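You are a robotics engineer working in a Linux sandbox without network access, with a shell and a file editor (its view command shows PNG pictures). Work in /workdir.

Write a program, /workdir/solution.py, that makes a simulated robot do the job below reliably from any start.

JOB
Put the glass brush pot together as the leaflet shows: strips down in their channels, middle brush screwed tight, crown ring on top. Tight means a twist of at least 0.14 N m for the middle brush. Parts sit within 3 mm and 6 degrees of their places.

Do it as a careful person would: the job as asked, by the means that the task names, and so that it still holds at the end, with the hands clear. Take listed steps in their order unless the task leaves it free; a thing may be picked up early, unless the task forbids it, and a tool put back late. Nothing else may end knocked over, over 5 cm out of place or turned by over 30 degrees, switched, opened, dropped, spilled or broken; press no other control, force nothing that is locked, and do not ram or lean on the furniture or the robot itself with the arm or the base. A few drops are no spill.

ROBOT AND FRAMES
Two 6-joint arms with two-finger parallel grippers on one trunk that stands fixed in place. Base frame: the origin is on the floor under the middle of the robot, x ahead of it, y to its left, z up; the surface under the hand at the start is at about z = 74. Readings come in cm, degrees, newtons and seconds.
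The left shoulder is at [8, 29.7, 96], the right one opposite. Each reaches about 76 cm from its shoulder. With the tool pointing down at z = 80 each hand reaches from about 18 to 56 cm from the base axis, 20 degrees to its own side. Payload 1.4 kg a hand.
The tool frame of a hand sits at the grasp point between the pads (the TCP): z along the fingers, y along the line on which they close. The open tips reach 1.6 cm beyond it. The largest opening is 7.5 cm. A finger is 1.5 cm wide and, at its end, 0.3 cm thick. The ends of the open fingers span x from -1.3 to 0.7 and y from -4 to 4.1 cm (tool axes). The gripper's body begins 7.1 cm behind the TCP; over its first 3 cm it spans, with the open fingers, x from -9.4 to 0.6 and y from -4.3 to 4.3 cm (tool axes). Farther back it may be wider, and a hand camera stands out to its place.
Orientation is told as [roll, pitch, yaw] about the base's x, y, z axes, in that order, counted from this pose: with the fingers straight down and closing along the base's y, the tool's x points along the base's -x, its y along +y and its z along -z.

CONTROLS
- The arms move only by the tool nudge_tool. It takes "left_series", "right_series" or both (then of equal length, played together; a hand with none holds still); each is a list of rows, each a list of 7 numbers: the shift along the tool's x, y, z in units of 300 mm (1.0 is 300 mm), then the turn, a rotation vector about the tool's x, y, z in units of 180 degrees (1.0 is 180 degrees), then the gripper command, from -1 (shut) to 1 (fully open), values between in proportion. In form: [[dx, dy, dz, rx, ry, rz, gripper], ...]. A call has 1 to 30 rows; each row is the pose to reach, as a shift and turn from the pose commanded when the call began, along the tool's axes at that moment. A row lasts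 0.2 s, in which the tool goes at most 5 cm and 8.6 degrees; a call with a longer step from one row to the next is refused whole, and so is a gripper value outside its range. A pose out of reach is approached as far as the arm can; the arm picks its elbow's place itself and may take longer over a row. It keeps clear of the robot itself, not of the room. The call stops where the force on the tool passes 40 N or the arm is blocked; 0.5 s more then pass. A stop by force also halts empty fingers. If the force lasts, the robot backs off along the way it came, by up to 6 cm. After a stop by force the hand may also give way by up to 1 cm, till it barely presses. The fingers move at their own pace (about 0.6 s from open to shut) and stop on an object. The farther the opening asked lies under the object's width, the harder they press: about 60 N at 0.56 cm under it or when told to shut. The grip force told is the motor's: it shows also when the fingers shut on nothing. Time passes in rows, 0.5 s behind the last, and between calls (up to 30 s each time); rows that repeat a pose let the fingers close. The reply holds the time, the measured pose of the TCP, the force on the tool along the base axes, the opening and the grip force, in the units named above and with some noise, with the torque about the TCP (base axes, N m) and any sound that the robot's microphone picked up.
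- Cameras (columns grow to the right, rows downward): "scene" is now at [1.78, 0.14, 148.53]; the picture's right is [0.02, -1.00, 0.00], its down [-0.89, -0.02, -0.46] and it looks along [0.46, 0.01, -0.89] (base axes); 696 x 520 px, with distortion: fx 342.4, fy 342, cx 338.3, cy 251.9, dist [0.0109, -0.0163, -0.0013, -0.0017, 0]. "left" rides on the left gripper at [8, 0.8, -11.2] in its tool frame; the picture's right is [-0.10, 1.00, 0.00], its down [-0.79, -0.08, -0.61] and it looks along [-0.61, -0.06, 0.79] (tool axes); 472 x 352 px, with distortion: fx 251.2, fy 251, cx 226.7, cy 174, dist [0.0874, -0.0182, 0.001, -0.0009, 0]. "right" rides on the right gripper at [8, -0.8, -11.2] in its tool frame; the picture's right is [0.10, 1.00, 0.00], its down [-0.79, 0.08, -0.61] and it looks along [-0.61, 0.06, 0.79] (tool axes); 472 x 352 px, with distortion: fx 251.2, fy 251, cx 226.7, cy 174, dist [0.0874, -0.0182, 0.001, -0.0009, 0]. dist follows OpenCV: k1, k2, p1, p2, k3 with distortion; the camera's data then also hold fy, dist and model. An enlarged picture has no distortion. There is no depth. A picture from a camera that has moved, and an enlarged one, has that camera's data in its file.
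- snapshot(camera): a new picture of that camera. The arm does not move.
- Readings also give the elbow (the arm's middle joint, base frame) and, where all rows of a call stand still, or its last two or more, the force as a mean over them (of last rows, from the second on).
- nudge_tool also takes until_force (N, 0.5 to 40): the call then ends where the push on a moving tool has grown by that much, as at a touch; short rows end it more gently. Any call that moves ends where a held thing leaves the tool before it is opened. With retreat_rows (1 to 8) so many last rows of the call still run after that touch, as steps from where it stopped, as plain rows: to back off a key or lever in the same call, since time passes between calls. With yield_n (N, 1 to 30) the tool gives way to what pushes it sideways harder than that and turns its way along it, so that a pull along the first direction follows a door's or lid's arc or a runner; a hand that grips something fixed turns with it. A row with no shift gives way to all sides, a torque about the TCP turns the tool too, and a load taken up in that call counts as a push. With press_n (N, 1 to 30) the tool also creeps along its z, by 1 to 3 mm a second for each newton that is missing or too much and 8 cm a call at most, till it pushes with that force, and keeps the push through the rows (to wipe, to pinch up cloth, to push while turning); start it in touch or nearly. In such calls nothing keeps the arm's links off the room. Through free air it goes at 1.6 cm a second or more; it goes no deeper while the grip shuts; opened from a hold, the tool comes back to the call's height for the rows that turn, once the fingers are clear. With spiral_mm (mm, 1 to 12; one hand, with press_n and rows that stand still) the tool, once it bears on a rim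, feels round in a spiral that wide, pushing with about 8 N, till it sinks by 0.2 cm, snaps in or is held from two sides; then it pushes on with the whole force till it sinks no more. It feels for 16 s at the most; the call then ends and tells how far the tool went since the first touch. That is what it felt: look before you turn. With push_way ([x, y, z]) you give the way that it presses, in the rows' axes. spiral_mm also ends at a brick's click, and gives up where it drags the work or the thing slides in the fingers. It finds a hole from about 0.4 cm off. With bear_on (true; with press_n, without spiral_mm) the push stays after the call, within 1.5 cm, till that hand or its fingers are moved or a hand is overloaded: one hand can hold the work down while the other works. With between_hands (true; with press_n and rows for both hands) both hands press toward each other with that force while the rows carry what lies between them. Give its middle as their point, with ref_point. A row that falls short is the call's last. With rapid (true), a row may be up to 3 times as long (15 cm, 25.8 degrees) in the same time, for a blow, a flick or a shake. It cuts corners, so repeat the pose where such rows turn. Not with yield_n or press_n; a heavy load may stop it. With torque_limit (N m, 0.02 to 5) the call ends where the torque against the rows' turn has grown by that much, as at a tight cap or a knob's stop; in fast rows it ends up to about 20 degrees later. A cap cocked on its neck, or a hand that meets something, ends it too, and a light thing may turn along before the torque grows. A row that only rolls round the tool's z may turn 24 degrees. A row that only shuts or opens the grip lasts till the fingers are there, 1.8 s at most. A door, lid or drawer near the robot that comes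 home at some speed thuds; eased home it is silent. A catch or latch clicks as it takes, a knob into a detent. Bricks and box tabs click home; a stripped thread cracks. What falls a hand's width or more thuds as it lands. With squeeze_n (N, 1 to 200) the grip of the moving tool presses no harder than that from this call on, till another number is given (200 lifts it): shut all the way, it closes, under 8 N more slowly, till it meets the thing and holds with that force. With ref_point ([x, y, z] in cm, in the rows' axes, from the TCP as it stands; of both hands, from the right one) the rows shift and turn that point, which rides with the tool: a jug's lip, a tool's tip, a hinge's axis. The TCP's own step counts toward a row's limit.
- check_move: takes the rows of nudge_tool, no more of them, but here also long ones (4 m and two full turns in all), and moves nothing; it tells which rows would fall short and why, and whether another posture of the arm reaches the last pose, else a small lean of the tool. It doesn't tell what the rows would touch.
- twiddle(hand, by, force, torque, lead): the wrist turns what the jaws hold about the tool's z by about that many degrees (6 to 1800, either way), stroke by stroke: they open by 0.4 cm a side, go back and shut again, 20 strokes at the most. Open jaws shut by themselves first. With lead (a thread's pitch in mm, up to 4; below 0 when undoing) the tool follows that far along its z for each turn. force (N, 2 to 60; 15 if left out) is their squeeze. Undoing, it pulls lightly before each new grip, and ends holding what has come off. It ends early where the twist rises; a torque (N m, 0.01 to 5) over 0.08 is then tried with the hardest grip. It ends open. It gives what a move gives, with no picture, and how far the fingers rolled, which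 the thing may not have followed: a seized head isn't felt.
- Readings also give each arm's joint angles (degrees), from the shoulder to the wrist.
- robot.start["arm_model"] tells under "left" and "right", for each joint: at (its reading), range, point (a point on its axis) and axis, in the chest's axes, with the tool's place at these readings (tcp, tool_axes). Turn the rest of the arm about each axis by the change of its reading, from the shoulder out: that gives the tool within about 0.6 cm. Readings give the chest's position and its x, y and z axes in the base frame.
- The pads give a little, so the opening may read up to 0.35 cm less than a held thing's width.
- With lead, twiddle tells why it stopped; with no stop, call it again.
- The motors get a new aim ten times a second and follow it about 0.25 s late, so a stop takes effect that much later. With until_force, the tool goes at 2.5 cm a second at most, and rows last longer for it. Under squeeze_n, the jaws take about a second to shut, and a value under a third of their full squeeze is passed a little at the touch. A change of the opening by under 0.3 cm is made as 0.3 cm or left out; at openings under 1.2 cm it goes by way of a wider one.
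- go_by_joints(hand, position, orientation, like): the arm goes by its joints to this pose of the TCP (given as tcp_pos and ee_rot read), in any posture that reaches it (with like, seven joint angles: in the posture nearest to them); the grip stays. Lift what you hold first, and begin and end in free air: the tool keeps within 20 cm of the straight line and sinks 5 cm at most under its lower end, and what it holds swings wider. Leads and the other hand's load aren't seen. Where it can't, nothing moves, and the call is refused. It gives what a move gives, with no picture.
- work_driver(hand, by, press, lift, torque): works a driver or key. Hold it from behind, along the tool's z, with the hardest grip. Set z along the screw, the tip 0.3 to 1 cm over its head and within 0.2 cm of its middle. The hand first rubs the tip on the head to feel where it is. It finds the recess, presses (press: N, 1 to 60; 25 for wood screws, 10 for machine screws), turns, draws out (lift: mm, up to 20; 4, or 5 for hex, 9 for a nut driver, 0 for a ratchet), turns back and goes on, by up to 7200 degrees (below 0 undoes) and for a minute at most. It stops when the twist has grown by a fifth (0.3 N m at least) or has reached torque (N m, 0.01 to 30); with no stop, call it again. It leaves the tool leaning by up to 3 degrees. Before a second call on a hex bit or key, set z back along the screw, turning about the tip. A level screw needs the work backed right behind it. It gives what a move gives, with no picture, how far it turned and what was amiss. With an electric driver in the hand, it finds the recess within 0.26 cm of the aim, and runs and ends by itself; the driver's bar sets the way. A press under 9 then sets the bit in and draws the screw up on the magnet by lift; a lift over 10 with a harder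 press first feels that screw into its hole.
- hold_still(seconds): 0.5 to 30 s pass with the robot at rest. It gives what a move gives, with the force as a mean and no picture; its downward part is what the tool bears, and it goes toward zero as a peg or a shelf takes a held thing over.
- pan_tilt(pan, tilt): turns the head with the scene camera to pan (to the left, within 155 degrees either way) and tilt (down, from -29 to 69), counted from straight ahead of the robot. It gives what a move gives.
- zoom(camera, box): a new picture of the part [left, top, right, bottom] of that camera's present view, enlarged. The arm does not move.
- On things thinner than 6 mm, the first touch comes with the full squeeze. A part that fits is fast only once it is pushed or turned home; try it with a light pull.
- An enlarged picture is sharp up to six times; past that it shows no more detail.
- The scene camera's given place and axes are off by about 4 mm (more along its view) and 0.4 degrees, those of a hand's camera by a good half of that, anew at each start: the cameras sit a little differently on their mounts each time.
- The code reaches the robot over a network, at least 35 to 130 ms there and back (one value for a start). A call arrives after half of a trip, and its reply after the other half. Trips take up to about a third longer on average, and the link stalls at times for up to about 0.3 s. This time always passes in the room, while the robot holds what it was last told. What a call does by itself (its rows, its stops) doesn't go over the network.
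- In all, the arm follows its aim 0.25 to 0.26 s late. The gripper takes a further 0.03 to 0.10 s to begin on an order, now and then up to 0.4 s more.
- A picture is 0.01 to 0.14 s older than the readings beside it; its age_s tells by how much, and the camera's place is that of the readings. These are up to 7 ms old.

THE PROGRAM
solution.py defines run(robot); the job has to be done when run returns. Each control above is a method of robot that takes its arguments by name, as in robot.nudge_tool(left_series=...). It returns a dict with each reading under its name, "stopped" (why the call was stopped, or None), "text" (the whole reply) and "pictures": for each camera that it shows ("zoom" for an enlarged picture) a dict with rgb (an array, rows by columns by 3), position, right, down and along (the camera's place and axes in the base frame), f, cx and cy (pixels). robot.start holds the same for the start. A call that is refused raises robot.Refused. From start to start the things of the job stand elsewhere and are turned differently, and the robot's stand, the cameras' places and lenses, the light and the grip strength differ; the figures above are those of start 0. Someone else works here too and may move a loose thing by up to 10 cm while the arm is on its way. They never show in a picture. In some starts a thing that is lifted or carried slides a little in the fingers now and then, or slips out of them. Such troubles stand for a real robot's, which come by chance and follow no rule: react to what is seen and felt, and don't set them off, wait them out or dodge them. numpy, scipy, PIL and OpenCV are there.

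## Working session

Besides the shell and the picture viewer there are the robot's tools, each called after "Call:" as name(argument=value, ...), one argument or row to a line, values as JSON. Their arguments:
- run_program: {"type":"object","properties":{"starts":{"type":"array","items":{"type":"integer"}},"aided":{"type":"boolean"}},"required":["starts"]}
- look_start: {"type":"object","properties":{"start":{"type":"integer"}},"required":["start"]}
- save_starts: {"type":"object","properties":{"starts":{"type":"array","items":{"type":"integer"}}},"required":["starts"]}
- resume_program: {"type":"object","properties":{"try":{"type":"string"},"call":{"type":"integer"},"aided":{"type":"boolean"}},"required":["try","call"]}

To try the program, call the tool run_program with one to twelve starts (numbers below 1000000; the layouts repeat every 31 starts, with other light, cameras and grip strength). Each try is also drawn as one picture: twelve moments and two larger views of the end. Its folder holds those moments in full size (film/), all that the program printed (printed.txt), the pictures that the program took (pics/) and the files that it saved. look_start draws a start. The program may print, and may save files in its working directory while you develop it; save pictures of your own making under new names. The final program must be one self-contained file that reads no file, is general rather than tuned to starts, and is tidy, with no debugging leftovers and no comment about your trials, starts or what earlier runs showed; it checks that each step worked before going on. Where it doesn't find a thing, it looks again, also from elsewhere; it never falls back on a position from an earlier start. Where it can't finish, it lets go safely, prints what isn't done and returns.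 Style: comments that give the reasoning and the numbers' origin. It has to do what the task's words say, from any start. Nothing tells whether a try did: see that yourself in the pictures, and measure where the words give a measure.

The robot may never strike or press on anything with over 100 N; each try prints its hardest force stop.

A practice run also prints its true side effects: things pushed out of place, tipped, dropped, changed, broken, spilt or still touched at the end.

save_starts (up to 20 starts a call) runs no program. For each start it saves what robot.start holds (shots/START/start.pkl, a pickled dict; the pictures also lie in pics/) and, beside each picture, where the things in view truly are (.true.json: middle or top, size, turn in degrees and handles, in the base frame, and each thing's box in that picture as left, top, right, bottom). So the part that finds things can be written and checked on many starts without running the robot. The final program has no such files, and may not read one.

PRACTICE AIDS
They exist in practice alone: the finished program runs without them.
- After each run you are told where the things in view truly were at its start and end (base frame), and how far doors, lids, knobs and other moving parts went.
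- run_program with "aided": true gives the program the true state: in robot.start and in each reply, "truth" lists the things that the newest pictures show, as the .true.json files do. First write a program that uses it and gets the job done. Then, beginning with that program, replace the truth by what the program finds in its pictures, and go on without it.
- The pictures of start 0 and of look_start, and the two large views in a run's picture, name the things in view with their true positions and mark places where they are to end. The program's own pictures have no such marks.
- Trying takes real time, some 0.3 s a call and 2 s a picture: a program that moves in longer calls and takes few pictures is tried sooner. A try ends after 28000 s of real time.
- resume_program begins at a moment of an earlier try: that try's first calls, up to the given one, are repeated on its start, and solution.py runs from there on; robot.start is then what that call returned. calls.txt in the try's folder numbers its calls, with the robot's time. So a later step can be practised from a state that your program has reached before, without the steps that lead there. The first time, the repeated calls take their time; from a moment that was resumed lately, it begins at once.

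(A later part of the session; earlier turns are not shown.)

```bash
cd /workdir; ls; wc -l src/* dev/*.py; cat mk.sh; cat src/a_geometry.py
```

```text
dev
k0.py
mk.sh
mont.py
pics
runs
shots
solution.py
src
start0
t.py
view
  173 src/a_geometry.py
  167 src/b_arm.py
  365 src/c_vision.py
  166 src/d_parts.py
  252 src/e_rig.py
  176 src/f_survey.py
   87 dev/base0.py
   32 dev/calstudy.py
   31 dev/calstudy2.py
   26 dev/e1.py
   39 dev/e2.py
   12 dev/e3.py
   13 dev/e4.py
    7 dev/e5.py
   44 dev/fit0.py
   27 dev/lib.py
   19 dev/recal.py
   17 dev/t_find.py
   31 dev/t_strips.py
   46 dev/tools.py
   43 dev/wrap.py
 1773 total
#!/bin/bash
cat src/[a-z]_*.py "$@" > solution.py; python -c "import solution"
"""Put the glass brush pot together: six strips, the middle brush, the crown ring.

The arms are soft and their readings are off by degrees, while a strip has half a millimetre
of play in its channel. So everything rests on sight: models of the parts are fitted to the
edges in enlarged pictures, the pot (stuck to the table) serves as the target on which cameras
and arms are calibrated, and each part is lined up over its place with two cameras at once.

Lengths are in cm and angles in degrees, poses are 4 x 4 matrices in the base frame, and a
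twist is a small change of a pose along its own axes: three shifts (cm), three turns (rad).
"""
import cv2
import numpy as np
from scipy.optimize import least_squares
from scipy.sparse.csgraph import dijkstra
from scipy.spatial import ConvexHull
from scipy.spatial.transform import Rotation

X, Y, Z = 0, 1, 2
UP = np.array([0.0, 0.0, 1.0])
TABLE = 74.0


class Setback(Exception):
    """A step went wrong in a way that a fresh look and another attempt may mend."""


# ---------------------------------------------------------------- poses (all work on stacks)

def shift(x=0.0, y=0.0, z=0.0):
    place = np.stack(np.broadcast_arrays(x, y, z), -1)
    pose = np.tile(np.eye(4), place.shape[:-1] + (1, 1))
    pose[..., :3, 3] = place
    return pose


def spin(axis, degrees):
    angle = np.radians(degrees)
    pose = np.tile(np.eye(4), np.shape(angle) + (1, 1))
    i, j = (axis + 1) % 3, (axis + 2) % 3
    pose[..., i, i] = pose[..., j, j] = np.cos(angle)
    pose[..., j, i] = np.sin(angle)
    pose[..., i, j] = -np.sin(angle)
    return pose


def frame(axes, place):
    pose = shift(*np.moveaxis(np.asarray(place, float), -1, 0))
    pose[..., :3, :3] = axes
    return pose


def inverse(pose):
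    axes = np.swapaxes(pose[..., :3, :3], -1, -2)
    return frame(axes, -(axes @ pose[..., :3, 3:])[..., 0])


def placed(pose, points):
    """The n x 3 points as each pose of the stack carries them."""
    return np.asarray(points) @ np.swapaxes(pose[..., :3, :3], -1, -2) + pose[..., None, :3, 3]


def from_twist(twist):
    return frame(Rotation.from_rotvec(twist[..., 3:].reshape(-1, 3)).as_matrix().reshape(twist.shape[:-1] + (3, 3)),
                 twist[..., :3])


def to_twist(pose):
    return np.concatenate([pose[..., :3, 3], Rotation.from_matrix(pose[..., :3, :3]).as_rotvec()], -1)


def between(a, b, shares):
    """Poses on the straight way from a to b."""
    return a @ from_twist(np.multiply.outer(shares, to_twist(inverse(a) @ b)))


def distance(a, b):
    """How far two poses are apart, in cm and in degrees."""
    step = inverse(a) @ b
    cosine = (np.trace(step[..., :3, :3], axis1=-2, axis2=-1) - 1) / 2
    return length(step[..., :3, 3]), np.degrees(np.arccos(np.clip(cosine, -1, 1)))


def length(vectors):
    return np.linalg.norm(vectors, axis=-1)


def unit(vectors):
    return vectors / np.maximum(length(vectors), 1e-9)[..., None]


def spread(cm, degrees):
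    """Covariance of a twist from its standard deviations (one number or one per axis each)."""
    return np.diag(np.r_[np.broadcast_to(cm, 3), np.radians(np.broadcast_to(degrees, 3))] ** 2)


def carried(covariance, pose):
    """A twist's covariance, told along the axes of a frame in which its own frame has this pose."""
    adjoint = np.zeros((6, 6))
    adjoint[:3, :3] = adjoint[3:, 3:] = pose[:3, :3]
    adjoint[:3, 3:] = np.cross(pose[:3, 3], pose[:3, :3].T).T
    return adjoint @ covariance @ adjoint.T


def beads(start, end, radius, count):
    """A row of equal balls (x, y, z, radius): the stuff that moving bodies are modelled of."""
    return np.c_[np.linspace(start, end, count), np.full(count, radius)]


def placed_balls(pose, balls):
    middles = placed(pose, balls[:, :3])
    return np.concatenate([middles, np.broadcast_to(balls[:, 3:], middles.shape[:-1] + (1,))], -1)


def ball_gap(balls, others):
    """Least gap between two (stacks of) sets of balls."""
    a, b = balls[..., :3], others[..., :3]
    square = (a * a).sum(-1)[..., None] + (b * b).sum(-1)[..., None, :] - 2 * a @ np.swapaxes(b, -1, -2)
    return (np.sqrt(np.maximum(square, 0)) - balls[..., 3:] - others[..., None, :, 3]).min((-1, -2))



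class Block:
    """A box between two corners; if turned, the tube that it sweeps about z, with x as the radius."""

    def __init__(self, low, high, turned=False, pose=np.eye(4)):
        self.low, self.high, self.turned, self.pose = np.array(low, float), np.array(high, float), turned, pose

    def at(self, pose):
        return Block(self.low, self.high, self.turned, pose @ self.pose)

    def corners(self):
        if self.turned:
            own = placed(spin(Z, np.arange(0, 360, 15)), [(self.high[X], 0, z) for z in (self.low[Z], self.high[Z])])
        else:
            own = np.stack(np.meshgrid(*zip(self.low, self.high)), -1)
        return placed(self.pose, own.reshape(-1, 3))

    def gap(self, points):
        """Distance from the surface, below zero inside."""
        x, y, z = np.moveaxis((points - self.pose[:3, 3]) @ self.pose[:3, :3], -1, 0)
        axes = ((X, np.sqrt(x * x + y * y)), (Z, z)) if self.turned else ((X, x), (Y, y), (Z, z))
        beyond = [np.maximum(self.low[axis] - value, value - self.high[axis]) for axis, value in axes]
        return np.sqrt(sum(np.maximum(b, 0) ** 2 for b in beyond)) + np.minimum(np.maximum.reduce(beyond), 0)

    def hides(self, points, sights):
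        """Does the box lie on the way from the points along their sight lines?"""
        sights = np.where(abs(sights) < 1e-6, 1e-6, sights)
        near, far = (self.low - points) / sights, (self.high - points) / sights
        return np.maximum(np.minimum(near, far).max(-1), 0) < np.maximum(near, far).min(-1)

    def patches(self, spacing):
        """Bits of the surface: their middles, and their normals with the area as length."""
        size, found = self.high - self.low, []
        counts = np.maximum(np.round(size / spacing), 1).astype(int)
        ticks = [low + (np.arange(n) + 0.5) * span / n for low, span, n in zip(self.low, size, counts)]
        for axis in (X, Z) if self.turned else (X, Y, Z):
            for sign, level in ((-1, self.low[axis]), (1, self.high[axis])):
                grid = np.stack(np.meshgrid(*ticks[:axis], [level], *ticks[axis + 1:]), -1).reshape(-1, 3)
                for point in grid:
                    area = sign * np.eye(3)[axis] * np.prod(np.delete(size / counts, axis))
                    if not self.turned:
                        found.append((point, area))
                    elif point[X] > 0:
                        count = max(6, round(2 * np.pi * point[X] / spacing))
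                        turns = spin(Z, np.arange(count) * 360 / count)[:, :3, :3]
                        found += zip(turns @ point, turns @ area * 2 * np.pi * point[X] / count)
        points, areas = map(np.array, zip(*found))
        return placed(self.pose, points), areas @ self.pose[:3, :3].T


def tube(inner, outer, bottom, top):
    """A solid cylinder has inner = -outer."""
    return Block((inner, -0.5, bottom), (outer, 0.5, top), turned=True)
```

```bash
cd /workdir; cat src/b_arm.py src/c_vision.py
```

```text
# ---------------------------------------------------------------- the arms

# Link lengths and joint ranges are those of robot.start["arm_model"], with both arms' angles
# counted the same way round and zero where the upper arm stands upright and the tool points down.
UPPER_ARM, FOREARM, WRIST_DROP = 26.4, (24.5, 0.0, 6.0), 7.4
TOOL_DOWN = np.diag([-1.0, 1.0, -1.0, 1.0])
TCP_FROM_WRIST = np.array([4.4, 0.0, 16.63])
JOINT_LOW = np.array([-100.0, -88.0, -88.0, -178.0, -88.0, -118.0])
JOINT_HIGH = np.array([100.0, 118.0, 85.0, -2.0, 88.0, 118.0])
REACH_PER_DEGREE = np.array([1.0, 0.9, 0.7, 0.5, 0.45, 0.25])  # cm that each joint moves the hand at most
OPEN = 7.5       # largest opening
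PLAY = 0.13      # the first joint truly lags its reading by about this much, either way
FINGERTIP = 1.6  # how far the tips reach beyond the TCP

# The hand as balls, in tool axes, measured on side views of it. A finger is a triangular plate
# with its straight edge at x = 0.65, 0.3 thick at the tip and 2.4 at its root; y counts from its pad.
FINGER = np.vstack([
    beads((0.4, 0.2, 1.35), (-0.3, 0.2, 1.35), 0.25, 3),
    beads((0.4, 0.25, 0.85), (-0.8, 0.25, 0.85), 0.28, 4),
    beads((0.35, 0.3, 0.2), (-1.4, 0.3, 0.2), 0.33, 4),
    beads((0.3, 0.35, -0.55), (-2.1, 0.35, -0.55), 0.4, 4),
    beads((0.2, 0.45, -1.4), (-2.8, 0.45, -1.4), 0.5, 4),
    beads((0.0, 0.7, -2.6), (-3.7, 0.7, -2.6), 0.75, 4),
    beads((-0.3, 1.0, -4.1), (-5.2, 1.0, -4.1), 1.05, 4),
    beads((-0.5, 1.25, -6.3), (-8.5, 1.25, -6.3), 1.4, 5)])
PALM = np.vstack([beads((-0.7, y, -8.3), (-8.3, y, -8.3), 1.55, 4) for y in (-3.0, 0.0, 3.0)] + [
    beads((-4.4, 0, -12.0), (-4.4, 0, -16.0), 3.2, 2),
    beads((-0.5, 0, -12.2), (6.0, 0, -12.2), 1.0, 5),  # the camera's stalk
    [(8.5, 0, -12.2, 2.4), (-8.5, 0, -10.2, 1.8)]])
LINKS = (beads((0, 0, 5), (0, 0, UPPER_ARM), 4.8, 4),
         beads((5, 0, 6), (22, 0, 6), 4.2, 4),
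         np.array([(0, 0, 0, 4.6), (4.5, 0, -2.5, 4.0), (5.5, 0, -7.4, 4.4)]))


def hand_balls(opening):
    finger = FINGER + [0, opening / 2, 0, 0]
    return np.vstack([finger, finger * [1, -1, 1, 1], PALM])


def link_poses(joints):
    """Upper arm, forearm, wrist and tool in the frame of the arm's foot."""
    q = np.moveaxis(joints, -1, 0)
    upper = spin(Z, q[0]) @ shift(x=2.0) @ spin(Y, q[1])
    fore = upper @ shift(z=UPPER_ARM) @ spin(Y, q[2])
    wrist = fore @ shift(*FOREARM) @ spin(Y, q[3])
    tool = wrist @ shift(z=-WRIST_DROP) @ spin(X, q[4]) @ spin(Z, q[5]) @ TOOL_DOWN @ shift(*TCP_FROM_WRIST)
    return upper, fore, wrist, tool


def joints_for(tool):
    """Inverse of link_poses, elbow up (the only posture that the ranges allow); NaN out of reach."""
    x, y, z = np.moveaxis(tool[..., :3, 3] - tool[..., :3, :3] @ TCP_FROM_WRIST, -1, 0)
    swing = np.arctan2(y, x)
    rest = spin(Z, -np.degrees(swing)) @ tool @ TOOL_DOWN
    pitch = (np.arctan2(rest[..., 0, 2], rest[..., 2, 2]) + 4.2) % (2 * np.pi) - 4.2
    lean = np.arcsin(np.clip(-rest[..., 1, 2], -1, 1))
    roll = np.arctan2(rest[..., 1, 0], rest[..., 1, 1])
    out = np.hypot(x, y) - 2.0 + WRIST_DROP * np.sin(pitch)
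    up = z + WRIST_DROP * np.cos(pitch)
    forearm = length(FOREARM)
    cosine = (out ** 2 + up ** 2 - UPPER_ARM ** 2 - forearm ** 2) / (2 * UPPER_ARM * forearm)
    bend = np.arccos(np.where(abs(cosine) < 1, cosine, np.nan))
    shoulder = np.arctan2(out, up) - np.arctan2(forearm * np.sin(bend), UPPER_ARM + forearm * cosine)
    elbow = bend - np.arctan2(FOREARM[0], FOREARM[2])
    return np.degrees(np.stack([swing, shoulder, elbow, pitch - shoulder - elbow, lean, roll], -1))


def joint_room(joints):
    """Degrees left to the nearest end of a range; the stretched elbow (-76) counts as one."""
    room = np.minimum(joints - JOINT_LOW, JOINT_HIGH - joints).min(-1)
    return np.nan_to_num(np.minimum(room, (joints[..., 2] + 76) / 3), nan=-90.0)


class Arm:
    """One arm: what it reads, what it was told, and where it truly is."""

    # What calibration solves for, with the sizes that the robot's description lets one expect:
    # joint zeros, the camera's mount, the arm's foot, sag of the three lifting joints per cm of
    # lever, and the play in the first joint (the only one that gravity doesn't hold to one side).
    ERRORS = np.r_[0.8, 0.8, 1.0, 3.0, 3.0, 3.5, [0.25] * 3, [0.005] * 3, [0.45] * 3, 0.014, 0.014, 0.006,
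                   0.01, 0.01, 0.03, 0.08]

    def __init__(self, name, start):
        self.name = name
        self.side = 1 if name == "left" else -1
        self.foot = shift(6.0, 30.0 * self.side, 96.0)
        self.errors = np.zeros(len(self.ERRORS))
        self.sightings = []
        self.joints = None
        self.play = 0.0                 # -1 .. 1: the side of its play that the first joint lies on
        self.read(start)
        self.aim = self.joints.copy()   # the commanded joints; no reading tells them
        self.opening = OPEN             # commanded
        self.part = self.grasp = None   # the part held, and its pose in the tool's frame
        self.mount = inverse(self.as_read(self.joints)) @ camera_pose(start["pictures"][name])
        # Swung outward and drawn in, the arm hides nothing of the table from the head.
        self.parked = np.array([50.0 * self.side, -15.0, 10.0, -20.0, 0.0, 0.0])

    def read(self, reply):
        turn = Rotation.from_euler("xyz", reply[self.name + "_ee_rot"], degrees=True).as_matrix()
        joints = joints_for(inverse(self.foot) @ frame(turn, reply[self.name + "_tcp_pos"]) @ TOOL_DOWN)
        if self.joints is not None:
            self.play = np.clip(self.play + (joints[0] - self.joints[0]) / PLAY, -1, 1)
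        self.joints = joints
        self.force = np.array(reply[self.name + "_contact_force"])
        self.torque = np.array(reply[self.name + "_wrist_torque"])
        self.gap = reply[self.name + "_finger_gap"]

    def as_read(self, joints):
        return self.foot @ link_poses(joints)[3]

    def true_joints(self, joints, errors, play):
        true = joints + errors[:6]
        pitch = np.radians(np.cumsum(true[..., 1:4], -1))
        hand = -15 * np.sin(pitch[..., 2])
        fore = hand / 2 + FOREARM[0] * np.cos(pitch[..., 1])
        whole = fore + UPPER_ARM * np.sin(pitch[..., 0])
        true[..., 1:4] += errors[18:21] * np.stack([whole, fore, hand], -1)
        true[..., 0] -= (PLAY + errors[21]) * play
        return true

    def links(self, joints, play=0.0, errors=None):
        errors = self.errors if errors is None else errors
        foot = self.foot @ from_twist(errors[12:18])
        return [foot @ link for link in link_poses(self.true_joints(joints, errors, play))]

    @property
    def tool(self):
        return self.links(self.joints, self.play)[3]

    def camera(self, joints, play=0.0, errors=None):
        errors = self.errors if errors is None else errors
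        return self.links(joints, play, errors)[3] @ self.mount @ from_twist(errors[6:12])

    def solve(self, tool, play=0.0):
        """The joint readings at which the tool truly has this pose."""
        true = joints_for(inverse(self.foot @ from_twist(self.errors[12:18])) @ tool)
        guess = true - self.errors[:6]
        return guess + true - self.true_joints(guess, self.errors, play)

    def balls(self, joints, opening=None, load=None):
        """The arm as balls; load is more balls in the tool's frame."""
        hand = hand_balls(self.gap if opening is None else opening)
        bodies = LINKS + (hand if load is None else np.vstack([hand, load]),)
        return np.concatenate([placed_balls(*pair) for pair in zip(self.links(joints), bodies)], -2)

    @property
    def load(self):
        return None if self.part is None else placed_balls(self.grasp, self.part.balls)

    def calibrate(self, picture, pot, seen, covariance):
        """Take in one more sighting of the pot by the hand's camera, and solve for the errors anew."""
        # The floor is what this model of the arm leaves unexplained.
        weight = np.linalg.cholesky(np.linalg.inv(covariance + spread(0.05, 0.1))).T
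        self.sightings.append((picture.joints, picture.play, inverse(picture.pose) @ seen, weight))
        joints, plays, views, weights = map(np.array, zip(*self.sightings))

        def misfit(scaled):
            miss = to_twist(inverse(pot) @ self.camera(joints, plays, scaled * self.ERRORS) @ views)
            miss = (weights @ miss[..., None])[..., 0]
            # Softened beyond three deviations, so that one false fit can't bend the whole.
            return np.r_[(miss / (1 + (length(miss)[:, None] / 6) ** 2) ** 0.25).ravel(), scaled]

        answer = least_squares(misfit, self.errors / self.ERRORS)
        self.errors = answer.x * self.ERRORS


# ---------------------------------------------------------------- pictures and model fitting

def camera_pose(data):
    axes = Rotation.from_matrix(np.array([data["right"], data["down"], data["along"]]).T).as_matrix()
    return frame(axes, data["position"])


def white_balance(rgb):
    """Factors that take out a camera's colour cast: most of the room is grey."""
    pixels = np.reshape(rgb, (-1, 3)).astype(float)
    grey = pixels.mean(1, keepdims=True)
    plain = (np.ptp(pixels, axis=1) < 0.25 * grey[:, 0]) & (grey[:, 0] > 50) & (grey[:, 0] < 235)
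    return np.median(grey[plain] / pixels[plain], 0) if plain.sum() > 100 else np.ones(3)


class Picture:
    """An enlarged (hence undistorted) picture, with the camera's best known pose."""

    def __init__(self, data, pose, balance, blockers):
        self.rgb = cv2.GaussianBlur(np.float32(data["rgb"] * balance), (0, 0), 0.7)
        self.focal, self.centre = data["f"], np.array([data["cx"], data["cy"]])
        self.size = np.array(self.rgb.shape[1::-1])
        self.pose = pose
        self.blockers = blockers  # balls of the robot that may stand in the view
        self.joints = self.play = None
        self.maps = {}

    @property
    def eye(self):
        return self.pose[:3, 3]

    def project(self, points):
        local = (points - self.eye) @ self.pose[:3, :3]
        return local[..., :2] / np.maximum(local[..., 2:], 1e-3) * self.focal + self.centre

    def rays(self, pixels):
        flat = (np.asarray(pixels, float) - self.centre) / self.focal
        return np.concatenate([flat, np.ones_like(flat[..., :1])], -1) @ self.pose[:3, :3].T

    def at_height(self, pixels, z):
        rays = self.rays(pixels)
        return self.eye + rays * (z - self.eye[2]) / np.minimum(rays[..., 2:], -1e-3)

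    def scale(self, point):
        """Pixels per cm at that point."""
        return self.focal / max((point - self.eye) @ self.pose[:3, 2], 3.0)

    def shows(self, points):
        pixels = self.project(points)
        inside = ((pixels > 3) & (pixels < self.size - 4)).all(-1)
        return inside & ~blocked(self.eye, points, self.blockers)

    def hidden(self):
        """The pixels that the robot covers."""
        mask = np.zeros(self.rgb.shape[:2], np.uint8)
        for ball in self.blockers:
            if (ball[:3] - self.eye) @ self.pose[:3, 2] > ball[3] + 1.5:
                centre = np.clip(self.project(ball[:3]), -1e4, 1e4).astype(int)
                cv2.circle(mask, tuple(centre.tolist()), int(ball[3] * self.scale(ball[:3])), 1, -1)
        return mask > 0

    def map(self, colour):
        if colour not in self.maps:
            self.maps[colour] = colour(self.rgb).astype(np.float32)
        return self.maps[colour]


def blocked(eye, points, balls):
    """Which points do the balls hide from the eye?"""
    reach = length(points - eye)[:, None]
    middles = balls[:, :3] - eye
    along = (points - eye) / reach @ middles.T
    aside = (middles ** 2).sum(1) - along ** 2
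    return ((aside < balls[:, 3] ** 2) & (along > balls[:, 3] + 1.5) & (along < reach)).any(1)


def sample(image, pixels):
    pixels = pixels.astype(np.float32)
    return cv2.remap(image, pixels[..., 0], pixels[..., 1], cv2.INTER_LINEAR, borderMode=cv2.BORDER_REPLICATE)


def ramp(values, low, high):
    return np.clip((values - low) / (high - low), 0, 1)


# Colour maps, 0 to 1. They are ratios, so shade and exposure matter little; the lower ends lie
# above what the brown trays and the grey table reach under a colour cast.

def redness(rgb):
    red, green = rgb[..., 0], np.maximum(rgb[..., 1], rgb[..., 2])
    glossy = ramp(red - green, 42, 75) * (rgb[..., 1] < 1.25 * rgb[..., 2])
    return np.maximum(ramp((red - green) / (red + green + 20), 0.17, 0.40), glossy)


def tealness(rgb):
    green = np.minimum(rgb[..., 1], rgb[..., 2] * 1.15)
    return ramp((green - rgb[..., 0]) / (green + rgb[..., 0] + 20), 0.08, 0.2) * (rgb[..., 2] < 1.35 * rgb[..., 1])


def brownness(rgb):
    red, green, blue = np.moveaxis(rgb, -1, 0)
    return ramp((red - blue) / (red + blue + 10), 0.10, 0.17) * (1 - redness(rgb)) * (red > 1.15 * green)


def yellowness(rgb):
    yellow = np.minimum(rgb[..., 0], rgb[..., 1] * 1.25)
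    return ramp((yellow - rgb[..., 2]) / (yellow + rgb[..., 2] + 30), 0.2, 0.36)


def blueness(rgb):
    return ramp((rgb[..., 2] - rgb[..., 0]) / (rgb[..., 2] + rgb[..., 0] + 20), 0.12, 0.25) * (
        rgb[..., 2] > 1.2 * rgb[..., 1])


def blackness(rgb):
    return ramp(rgb.max(-1), 75, 35)


def brightness(rgb):
    return rgb.min(-1) / 255


def whiteness(rgb):
    return ramp(rgb.min(-1), 140, 190)


def bristliness(rgb):
    """White bristles on a light table differ from it only by their fine light and dark lines."""
    grey = rgb.mean(-1)
    plain = ramp(np.ptp(rgb, axis=-1) / (grey + 20), 0.3, 0.2)
    lines = abs(grey - cv2.GaussianBlur(grey, (0, 0), 1.6)) / (grey + 30) * cv2.erode(plain, np.ones((5, 5)))
    lines = cv2.GaussianBlur(lines, (0, 0), 2.5)
    grain = np.percentile(lines[plain > 0.9], 25) if (plain > 0.9).any() else 0
    return ramp(lines - 1.5 * grain, 0.002, 0.013) * plain


def lit_teal(rgb):
    """The pot's top faces catch more light than its walls."""
    return tealness(rgb) * rgb[..., 1] / 200


class Solid:
    """A convex body that knows its outline as seen from any side."""

    def __init__(self, corners, spacing=0.25):
        self.corners = np.array(corners, float)
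        planes = ConvexHull(self.corners).equations
        self.planes = planes[np.unique(planes.round(4) + 0.0, axis=0, return_index=True)[1]]
        touches = abs(self.corners @ self.planes[:, :3].T + self.planes[:, 3]) < 1e-3
        marks = []
        for i, j in zip(*np.triu_indices(len(self.corners), 1)):
            faces = np.flatnonzero(touches[i] & touches[j])
            if len(faces) == 2:
                edge = self.corners[j] - self.corners[i]
                count = max(1, round(length(edge) / spacing))
                marks += [(self.corners[i] + edge * (k + 0.5) / count, unit(edge), faces) for k in range(count)]
        self.points, self.tangents, self.faces = map(np.array, zip(*marks))

    def outline(self, eye):
        """Points on the outline, and there the direction out of the body, square to the sight line."""
        facing = self.planes[:, :3] @ eye + self.planes[:, 3] > 0
        on = facing[self.faces[:, 0]] != facing[self.faces[:, 1]]
        points = self.points[on]
        outward = unit(np.cross(self.tangents[on], points - eye))
        outward *= np.sign((outward * (points - self.corners.mean(0))).sum(1))[:, None]
        return points, outward

    def entry(self, eye, points):
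        """Where sight lines enter the body (0 at the eye, 1 at the point); infinite if they miss it."""
        rate = (points - eye) @ self.planes[:, :3].T
        when = -(self.planes[:, :3] @ eye + self.planes[:, 3]) / np.where(abs(rate) < 1e-9, 1e-9, rate)
        enter, leave = np.where(rate < 0, when, -np.inf).max(1), np.where(rate >= 0, when, np.inf).min(1)
        return np.where(enter < leave, enter, np.inf)


def joint_outline(eye, solids, screens=()):
    """The outline of several solids of one colour, less what other solids screen."""
    found = []
    for solid in solids:
        points, outward = solid.outline(eye)
        keep = np.ones(len(points), bool)
        for other in solids:
            if other is not solid:
                keep &= np.isinf(other.entry(eye, points + 0.1 * outward))
        for screen in screens:
            keep &= screen.entry(eye, points - 0.08 * outward) > 1
        found.append((points[keep], outward[keep]))
    return [np.vstack(column) for column in zip(*found)]


def find_edges(picture, colour, pixels, normals, reach):
    """Along each normal, where the colour map drops within reach (px), and whether it does at all."""
    step = max(reach / 12, 0.5)
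    offsets = np.arange(-int(reach / step) - 3, int(reach / step) + 4) * step
    spots = pixels[:, None] + offsets[:, None] * normals[:, None]
    profile = sample(picture.map(colour), spots)
    drop = profile[:, :-4] - profile[:, 4:]
    offsets, rows = offsets[2:-2], np.arange(len(pixels))
    window = np.exp(-0.5 * (offsets / reach) ** 2)
    best = (drop * window).argmax(1)
    found = drop[rows, best] > 0.1
    if step < 1:
        # The maps aren't linear in a blurred edge's mix, so the raw colours give the exact place.
        rgb = sample(picture.rgb, spots)
        drop = length(rgb[:, 1:-3] - rgb[:, 3:-1])
        best = np.where(abs(offsets - offsets[best][:, None]) <= 1.5, drop, -1).argmax(1)
    best = np.clip(best, 1, len(offsets) - 2)
    before, peak, after = (drop[rows, best + k] for k in (-1, 0, 1))
    between = np.clip(0.5 * (before - after) / np.minimum(before - 2 * peak + after, -1e-6), -0.5, 0.5)
    return offsets[best] + between * step, found


class Fit:
    """A model's pose, its covariance, and per picture the share and number of edge points borne out."""

    def __init__(self, pose, covariance, shares, counts):
        self.pose, self.covariance, self.shares, self.counts = pose, covariance, shares, counts
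        self.share = sum(counts) / max(sum(c / s for c, s in zip(counts, shares) if s), 1)


def fit(model, pictures, expected, covariance, reach, start=None):
    """Pull a model onto the edges in the pictures, looking within reach (cm) at first and then ever closer."""
    pose = expected if start is None else start
    prior = np.linalg.inv(covariance)
    reaches = [reach * 0.65 ** k for k in range(12) if reach * 0.65 ** k > 0.1] + [0.1, 0.08]
    for reach in reaches:
        matches = []
        for index, picture in enumerate(pictures):
            for colour, points, outward in model.outline(placed(inverse(pose), [picture.eye])[0]):
                shown = picture.shows(placed(pose, points))
                if not shown.any():
                    continue
                points, world = points[shown], placed(pose, points[shown])
                pixels = picture.project(world)
                # The outward direction is square to the edge in space, but not quite so in the picture.
                tangent = np.cross(outward[shown] @ pose[:3, :3].T, unit(world - picture.eye))
                normals = unit((picture.project(world + 0.01 * tangent) - pixels)[:, ::-1] * [1, -1])
                away = picture.project(placed(pose, points + 0.01 * outward[shown])) - pixels
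                normals *= np.sign((normals * away).sum(1))[:, None]
                span = max(reach * picture.scale(world.mean(0)), 2.5)
                offsets, found = find_edges(picture, colour, pixels, normals, span)
                matches.append((index, points, pixels + normals * offsets[:, None], normals, found, span))
        for _ in range(2):
            information, slope = prior.copy(), prior @ to_twist(inverse(expected) @ pose)
            tried, met = np.zeros((2, len(pictures)))
            for index, points, targets, normals, found, span in matches:
                picture = pictures[index]
                view = inverse(picture.pose) @ pose
                local = placed(view, points)
                miss = ((picture.project(placed(pose, points)) - targets) * normals).sum(1)
                pull = np.c_[normals, -(normals * local[:, :2]).sum(1) / local[:, 2]]
                pull = pull * picture.focal / local[:, 2:] @ view[:3, :3]
                jacobian = np.c_[pull, np.cross(points, pull)]
                # Cauchy weights; neighbours on one edge err alike, so six count as one.
                weight = found / (miss ** 2 + (span / 5) ** 2) / 6
                information += jacobian.T @ (jacobian * weight[:, None])
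                slope += jacobian.T @ (weight * miss)
                tried[index] += len(points)
                met[index] += (found & (abs(miss) < 0.45 * span)).sum()
            pose = pose @ from_twist(-np.linalg.solve(information, slope))
    return Fit(pose, np.linalg.inv(information), met / np.maximum(tried, 1), met)


def search(model, pictures, expected, covariance, reach, tries, good):
    """Fit from the expected pose, then from others within its spread, until a share of good is borne out."""
    draws = np.random.default_rng(0).multivariate_normal(np.zeros(6), covariance, tries)
    draws[0] = 0
    best = None
    for draw in draws:
        found = fit(model, pictures, expected, covariance, reach, expected @ from_twist(draw))
        if best is None or found.share * sum(found.counts) > best.share * sum(best.counts):
            best = found
        if best.share >= good and sum(best.counts) >= 40:
            break
    return best



class Skin:
    """A part's surface in one colour; the screen is a box of the part that may hide some of it."""

    def __init__(self, colour, blocks, spacing, worth=1.0, screen=None):
        self.colour, self.worth, self.screen = colour, worth, screen
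        self.points, self.areas = (np.vstack(column).astype(np.float32)
                                   for column in zip(*(block.patches(spacing) for block in blocks)))


class Evidence:
    """What some pictures say for and against a part's being somewhere.

    unknown holds, per picture, the pixels that other things cover and that say nothing.
    """

    def __init__(self, part, pictures, unknown):
        self.part, self.pictures, self.unknown = part, pictures, unknown
        self.gains = []
        self.soften(0)

    def soften(self, cm):
        """Blurred evidence draws a search from farther off."""
        self.gains = []
        for picture, unknown in zip(self.pictures, self.unknown):
            for skin in self.part.skins:
                gain = np.where(unknown, -0.15, 2 * picture.map(skin.colour) - 1).astype(np.float32)
                gain[[0, -1]] = gain[:, [0, -1]] = -0.15
                if cm:
                    middle = picture.at_height(picture.size / 2, TABLE)
                    gain = cv2.GaussianBlur(gain, (0, 0), cm * picture.scale(middle)) + 0.3
                self.gains.append((picture, skin, gain))

    def likeness(self, poses):
        """For each pose, the square cm that have the colour they should have, less those that haven't."""
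        total = 0
        for picture, skin, gain in self.gains:
            eyes = placed(inverse(poses), [picture.eye]).astype(np.float32)
            sights = eyes - skin.points
            area = np.maximum(np.einsum("...i,...i", sights, skin.areas), 0) / length(eyes)
            if skin.screen is not None:
                area *= ~skin.screen.hides(skin.points, sights)
            local = placed((inverse(picture.pose) @ poses).astype(np.float32), skin.points)
            pixels = local[..., :2] / np.maximum(local[..., 2:], 1) * picture.focal + picture.centre
            total = total + skin.worth * (area * sample(gain, pixels)).sum(-1)
        return total / len(self.pictures)

    def hunt(self, where, seeds=3000, climbers=50):
        """Likely poses, the best first: many are thrown on the part's colour, and the better ones climb."""
        random = np.random.default_rng(0)
        part, picture, skin = self.part, self.pictures[0], self.part.skins[0]
        rows, columns = np.nonzero((picture.map(skin.colour) > 0.5) & where & ~self.unknown[0])
        if len(rows) < 10:
            return []
        poses = spin(Z, random.uniform(*part.headings, seeds)) @ random.choice(part.rests, seeds)
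        poses[:, 2, 3] = part.floor - placed(poses, part.corners)[..., 2].min(-1)
        anchors = placed(poses, random.choice(skin.points, seeds)[:, None])[:, 0]
        poses[:, :3, 3] += picture.at_height(random.choice(np.c_[columns, rows], seeds), anchors[:, 2:]) - anchors
        self.soften(0.2)
        poses = poses[np.argsort(-self.likeness(poses))[:climbers]]
        for step in range(16):
            if step == 7:
                self.soften(0)
            twists = random.normal(size=(len(poses), 14, 6)) * part.strides * 0.88 ** step
            twists *= random.random(twists.shape) < 0.5
            twists[:, 0] = 0
            trials = poses[:, None] @ shift(*part.middle) @ from_twist(twists) @ shift(*-part.middle)
            # One picture can't tell the depth, so the part is slid along the sight line till it
            # rests on the table. Two can, and it need only stay above the table.
            height = placed(trials, part.corners)[..., 2].min(-1) - part.floor
            drop = height if len(self.pictures) == 1 else np.minimum(height + 0.3, 0)
            sights = placed(trials, [part.middle])[..., 0, :] - picture.eye
            trials[..., :3, 3] -= sights * (drop / sights[..., 2])[..., None]
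            scores = self.likeness(trials.reshape(-1, 4, 4)).reshape(len(poses), -1)
            order = np.argsort(-scores.max(1))
            poses = trials[order, scores.argmax(1)[order]]
        return list(poses)


def shadow(picture, bodies, margin=0):
    """The pixels that convex bodies, each given by its corners, cover."""
    mask = np.zeros(picture.rgb.shape[:2], np.uint8)
    for corners in bodies:
        if ((corners - picture.eye) @ picture.pose[:3, 2]).min() > 3:
            pixels = np.clip(picture.project(corners), -1e4, 1e4)
            cv2.fillConvexPoly(mask, cv2.convexHull(pixels.round().astype(np.int32)), 1)
    return cv2.dilate(mask, np.ones((2 * margin + 1,) * 2)) > 0
```

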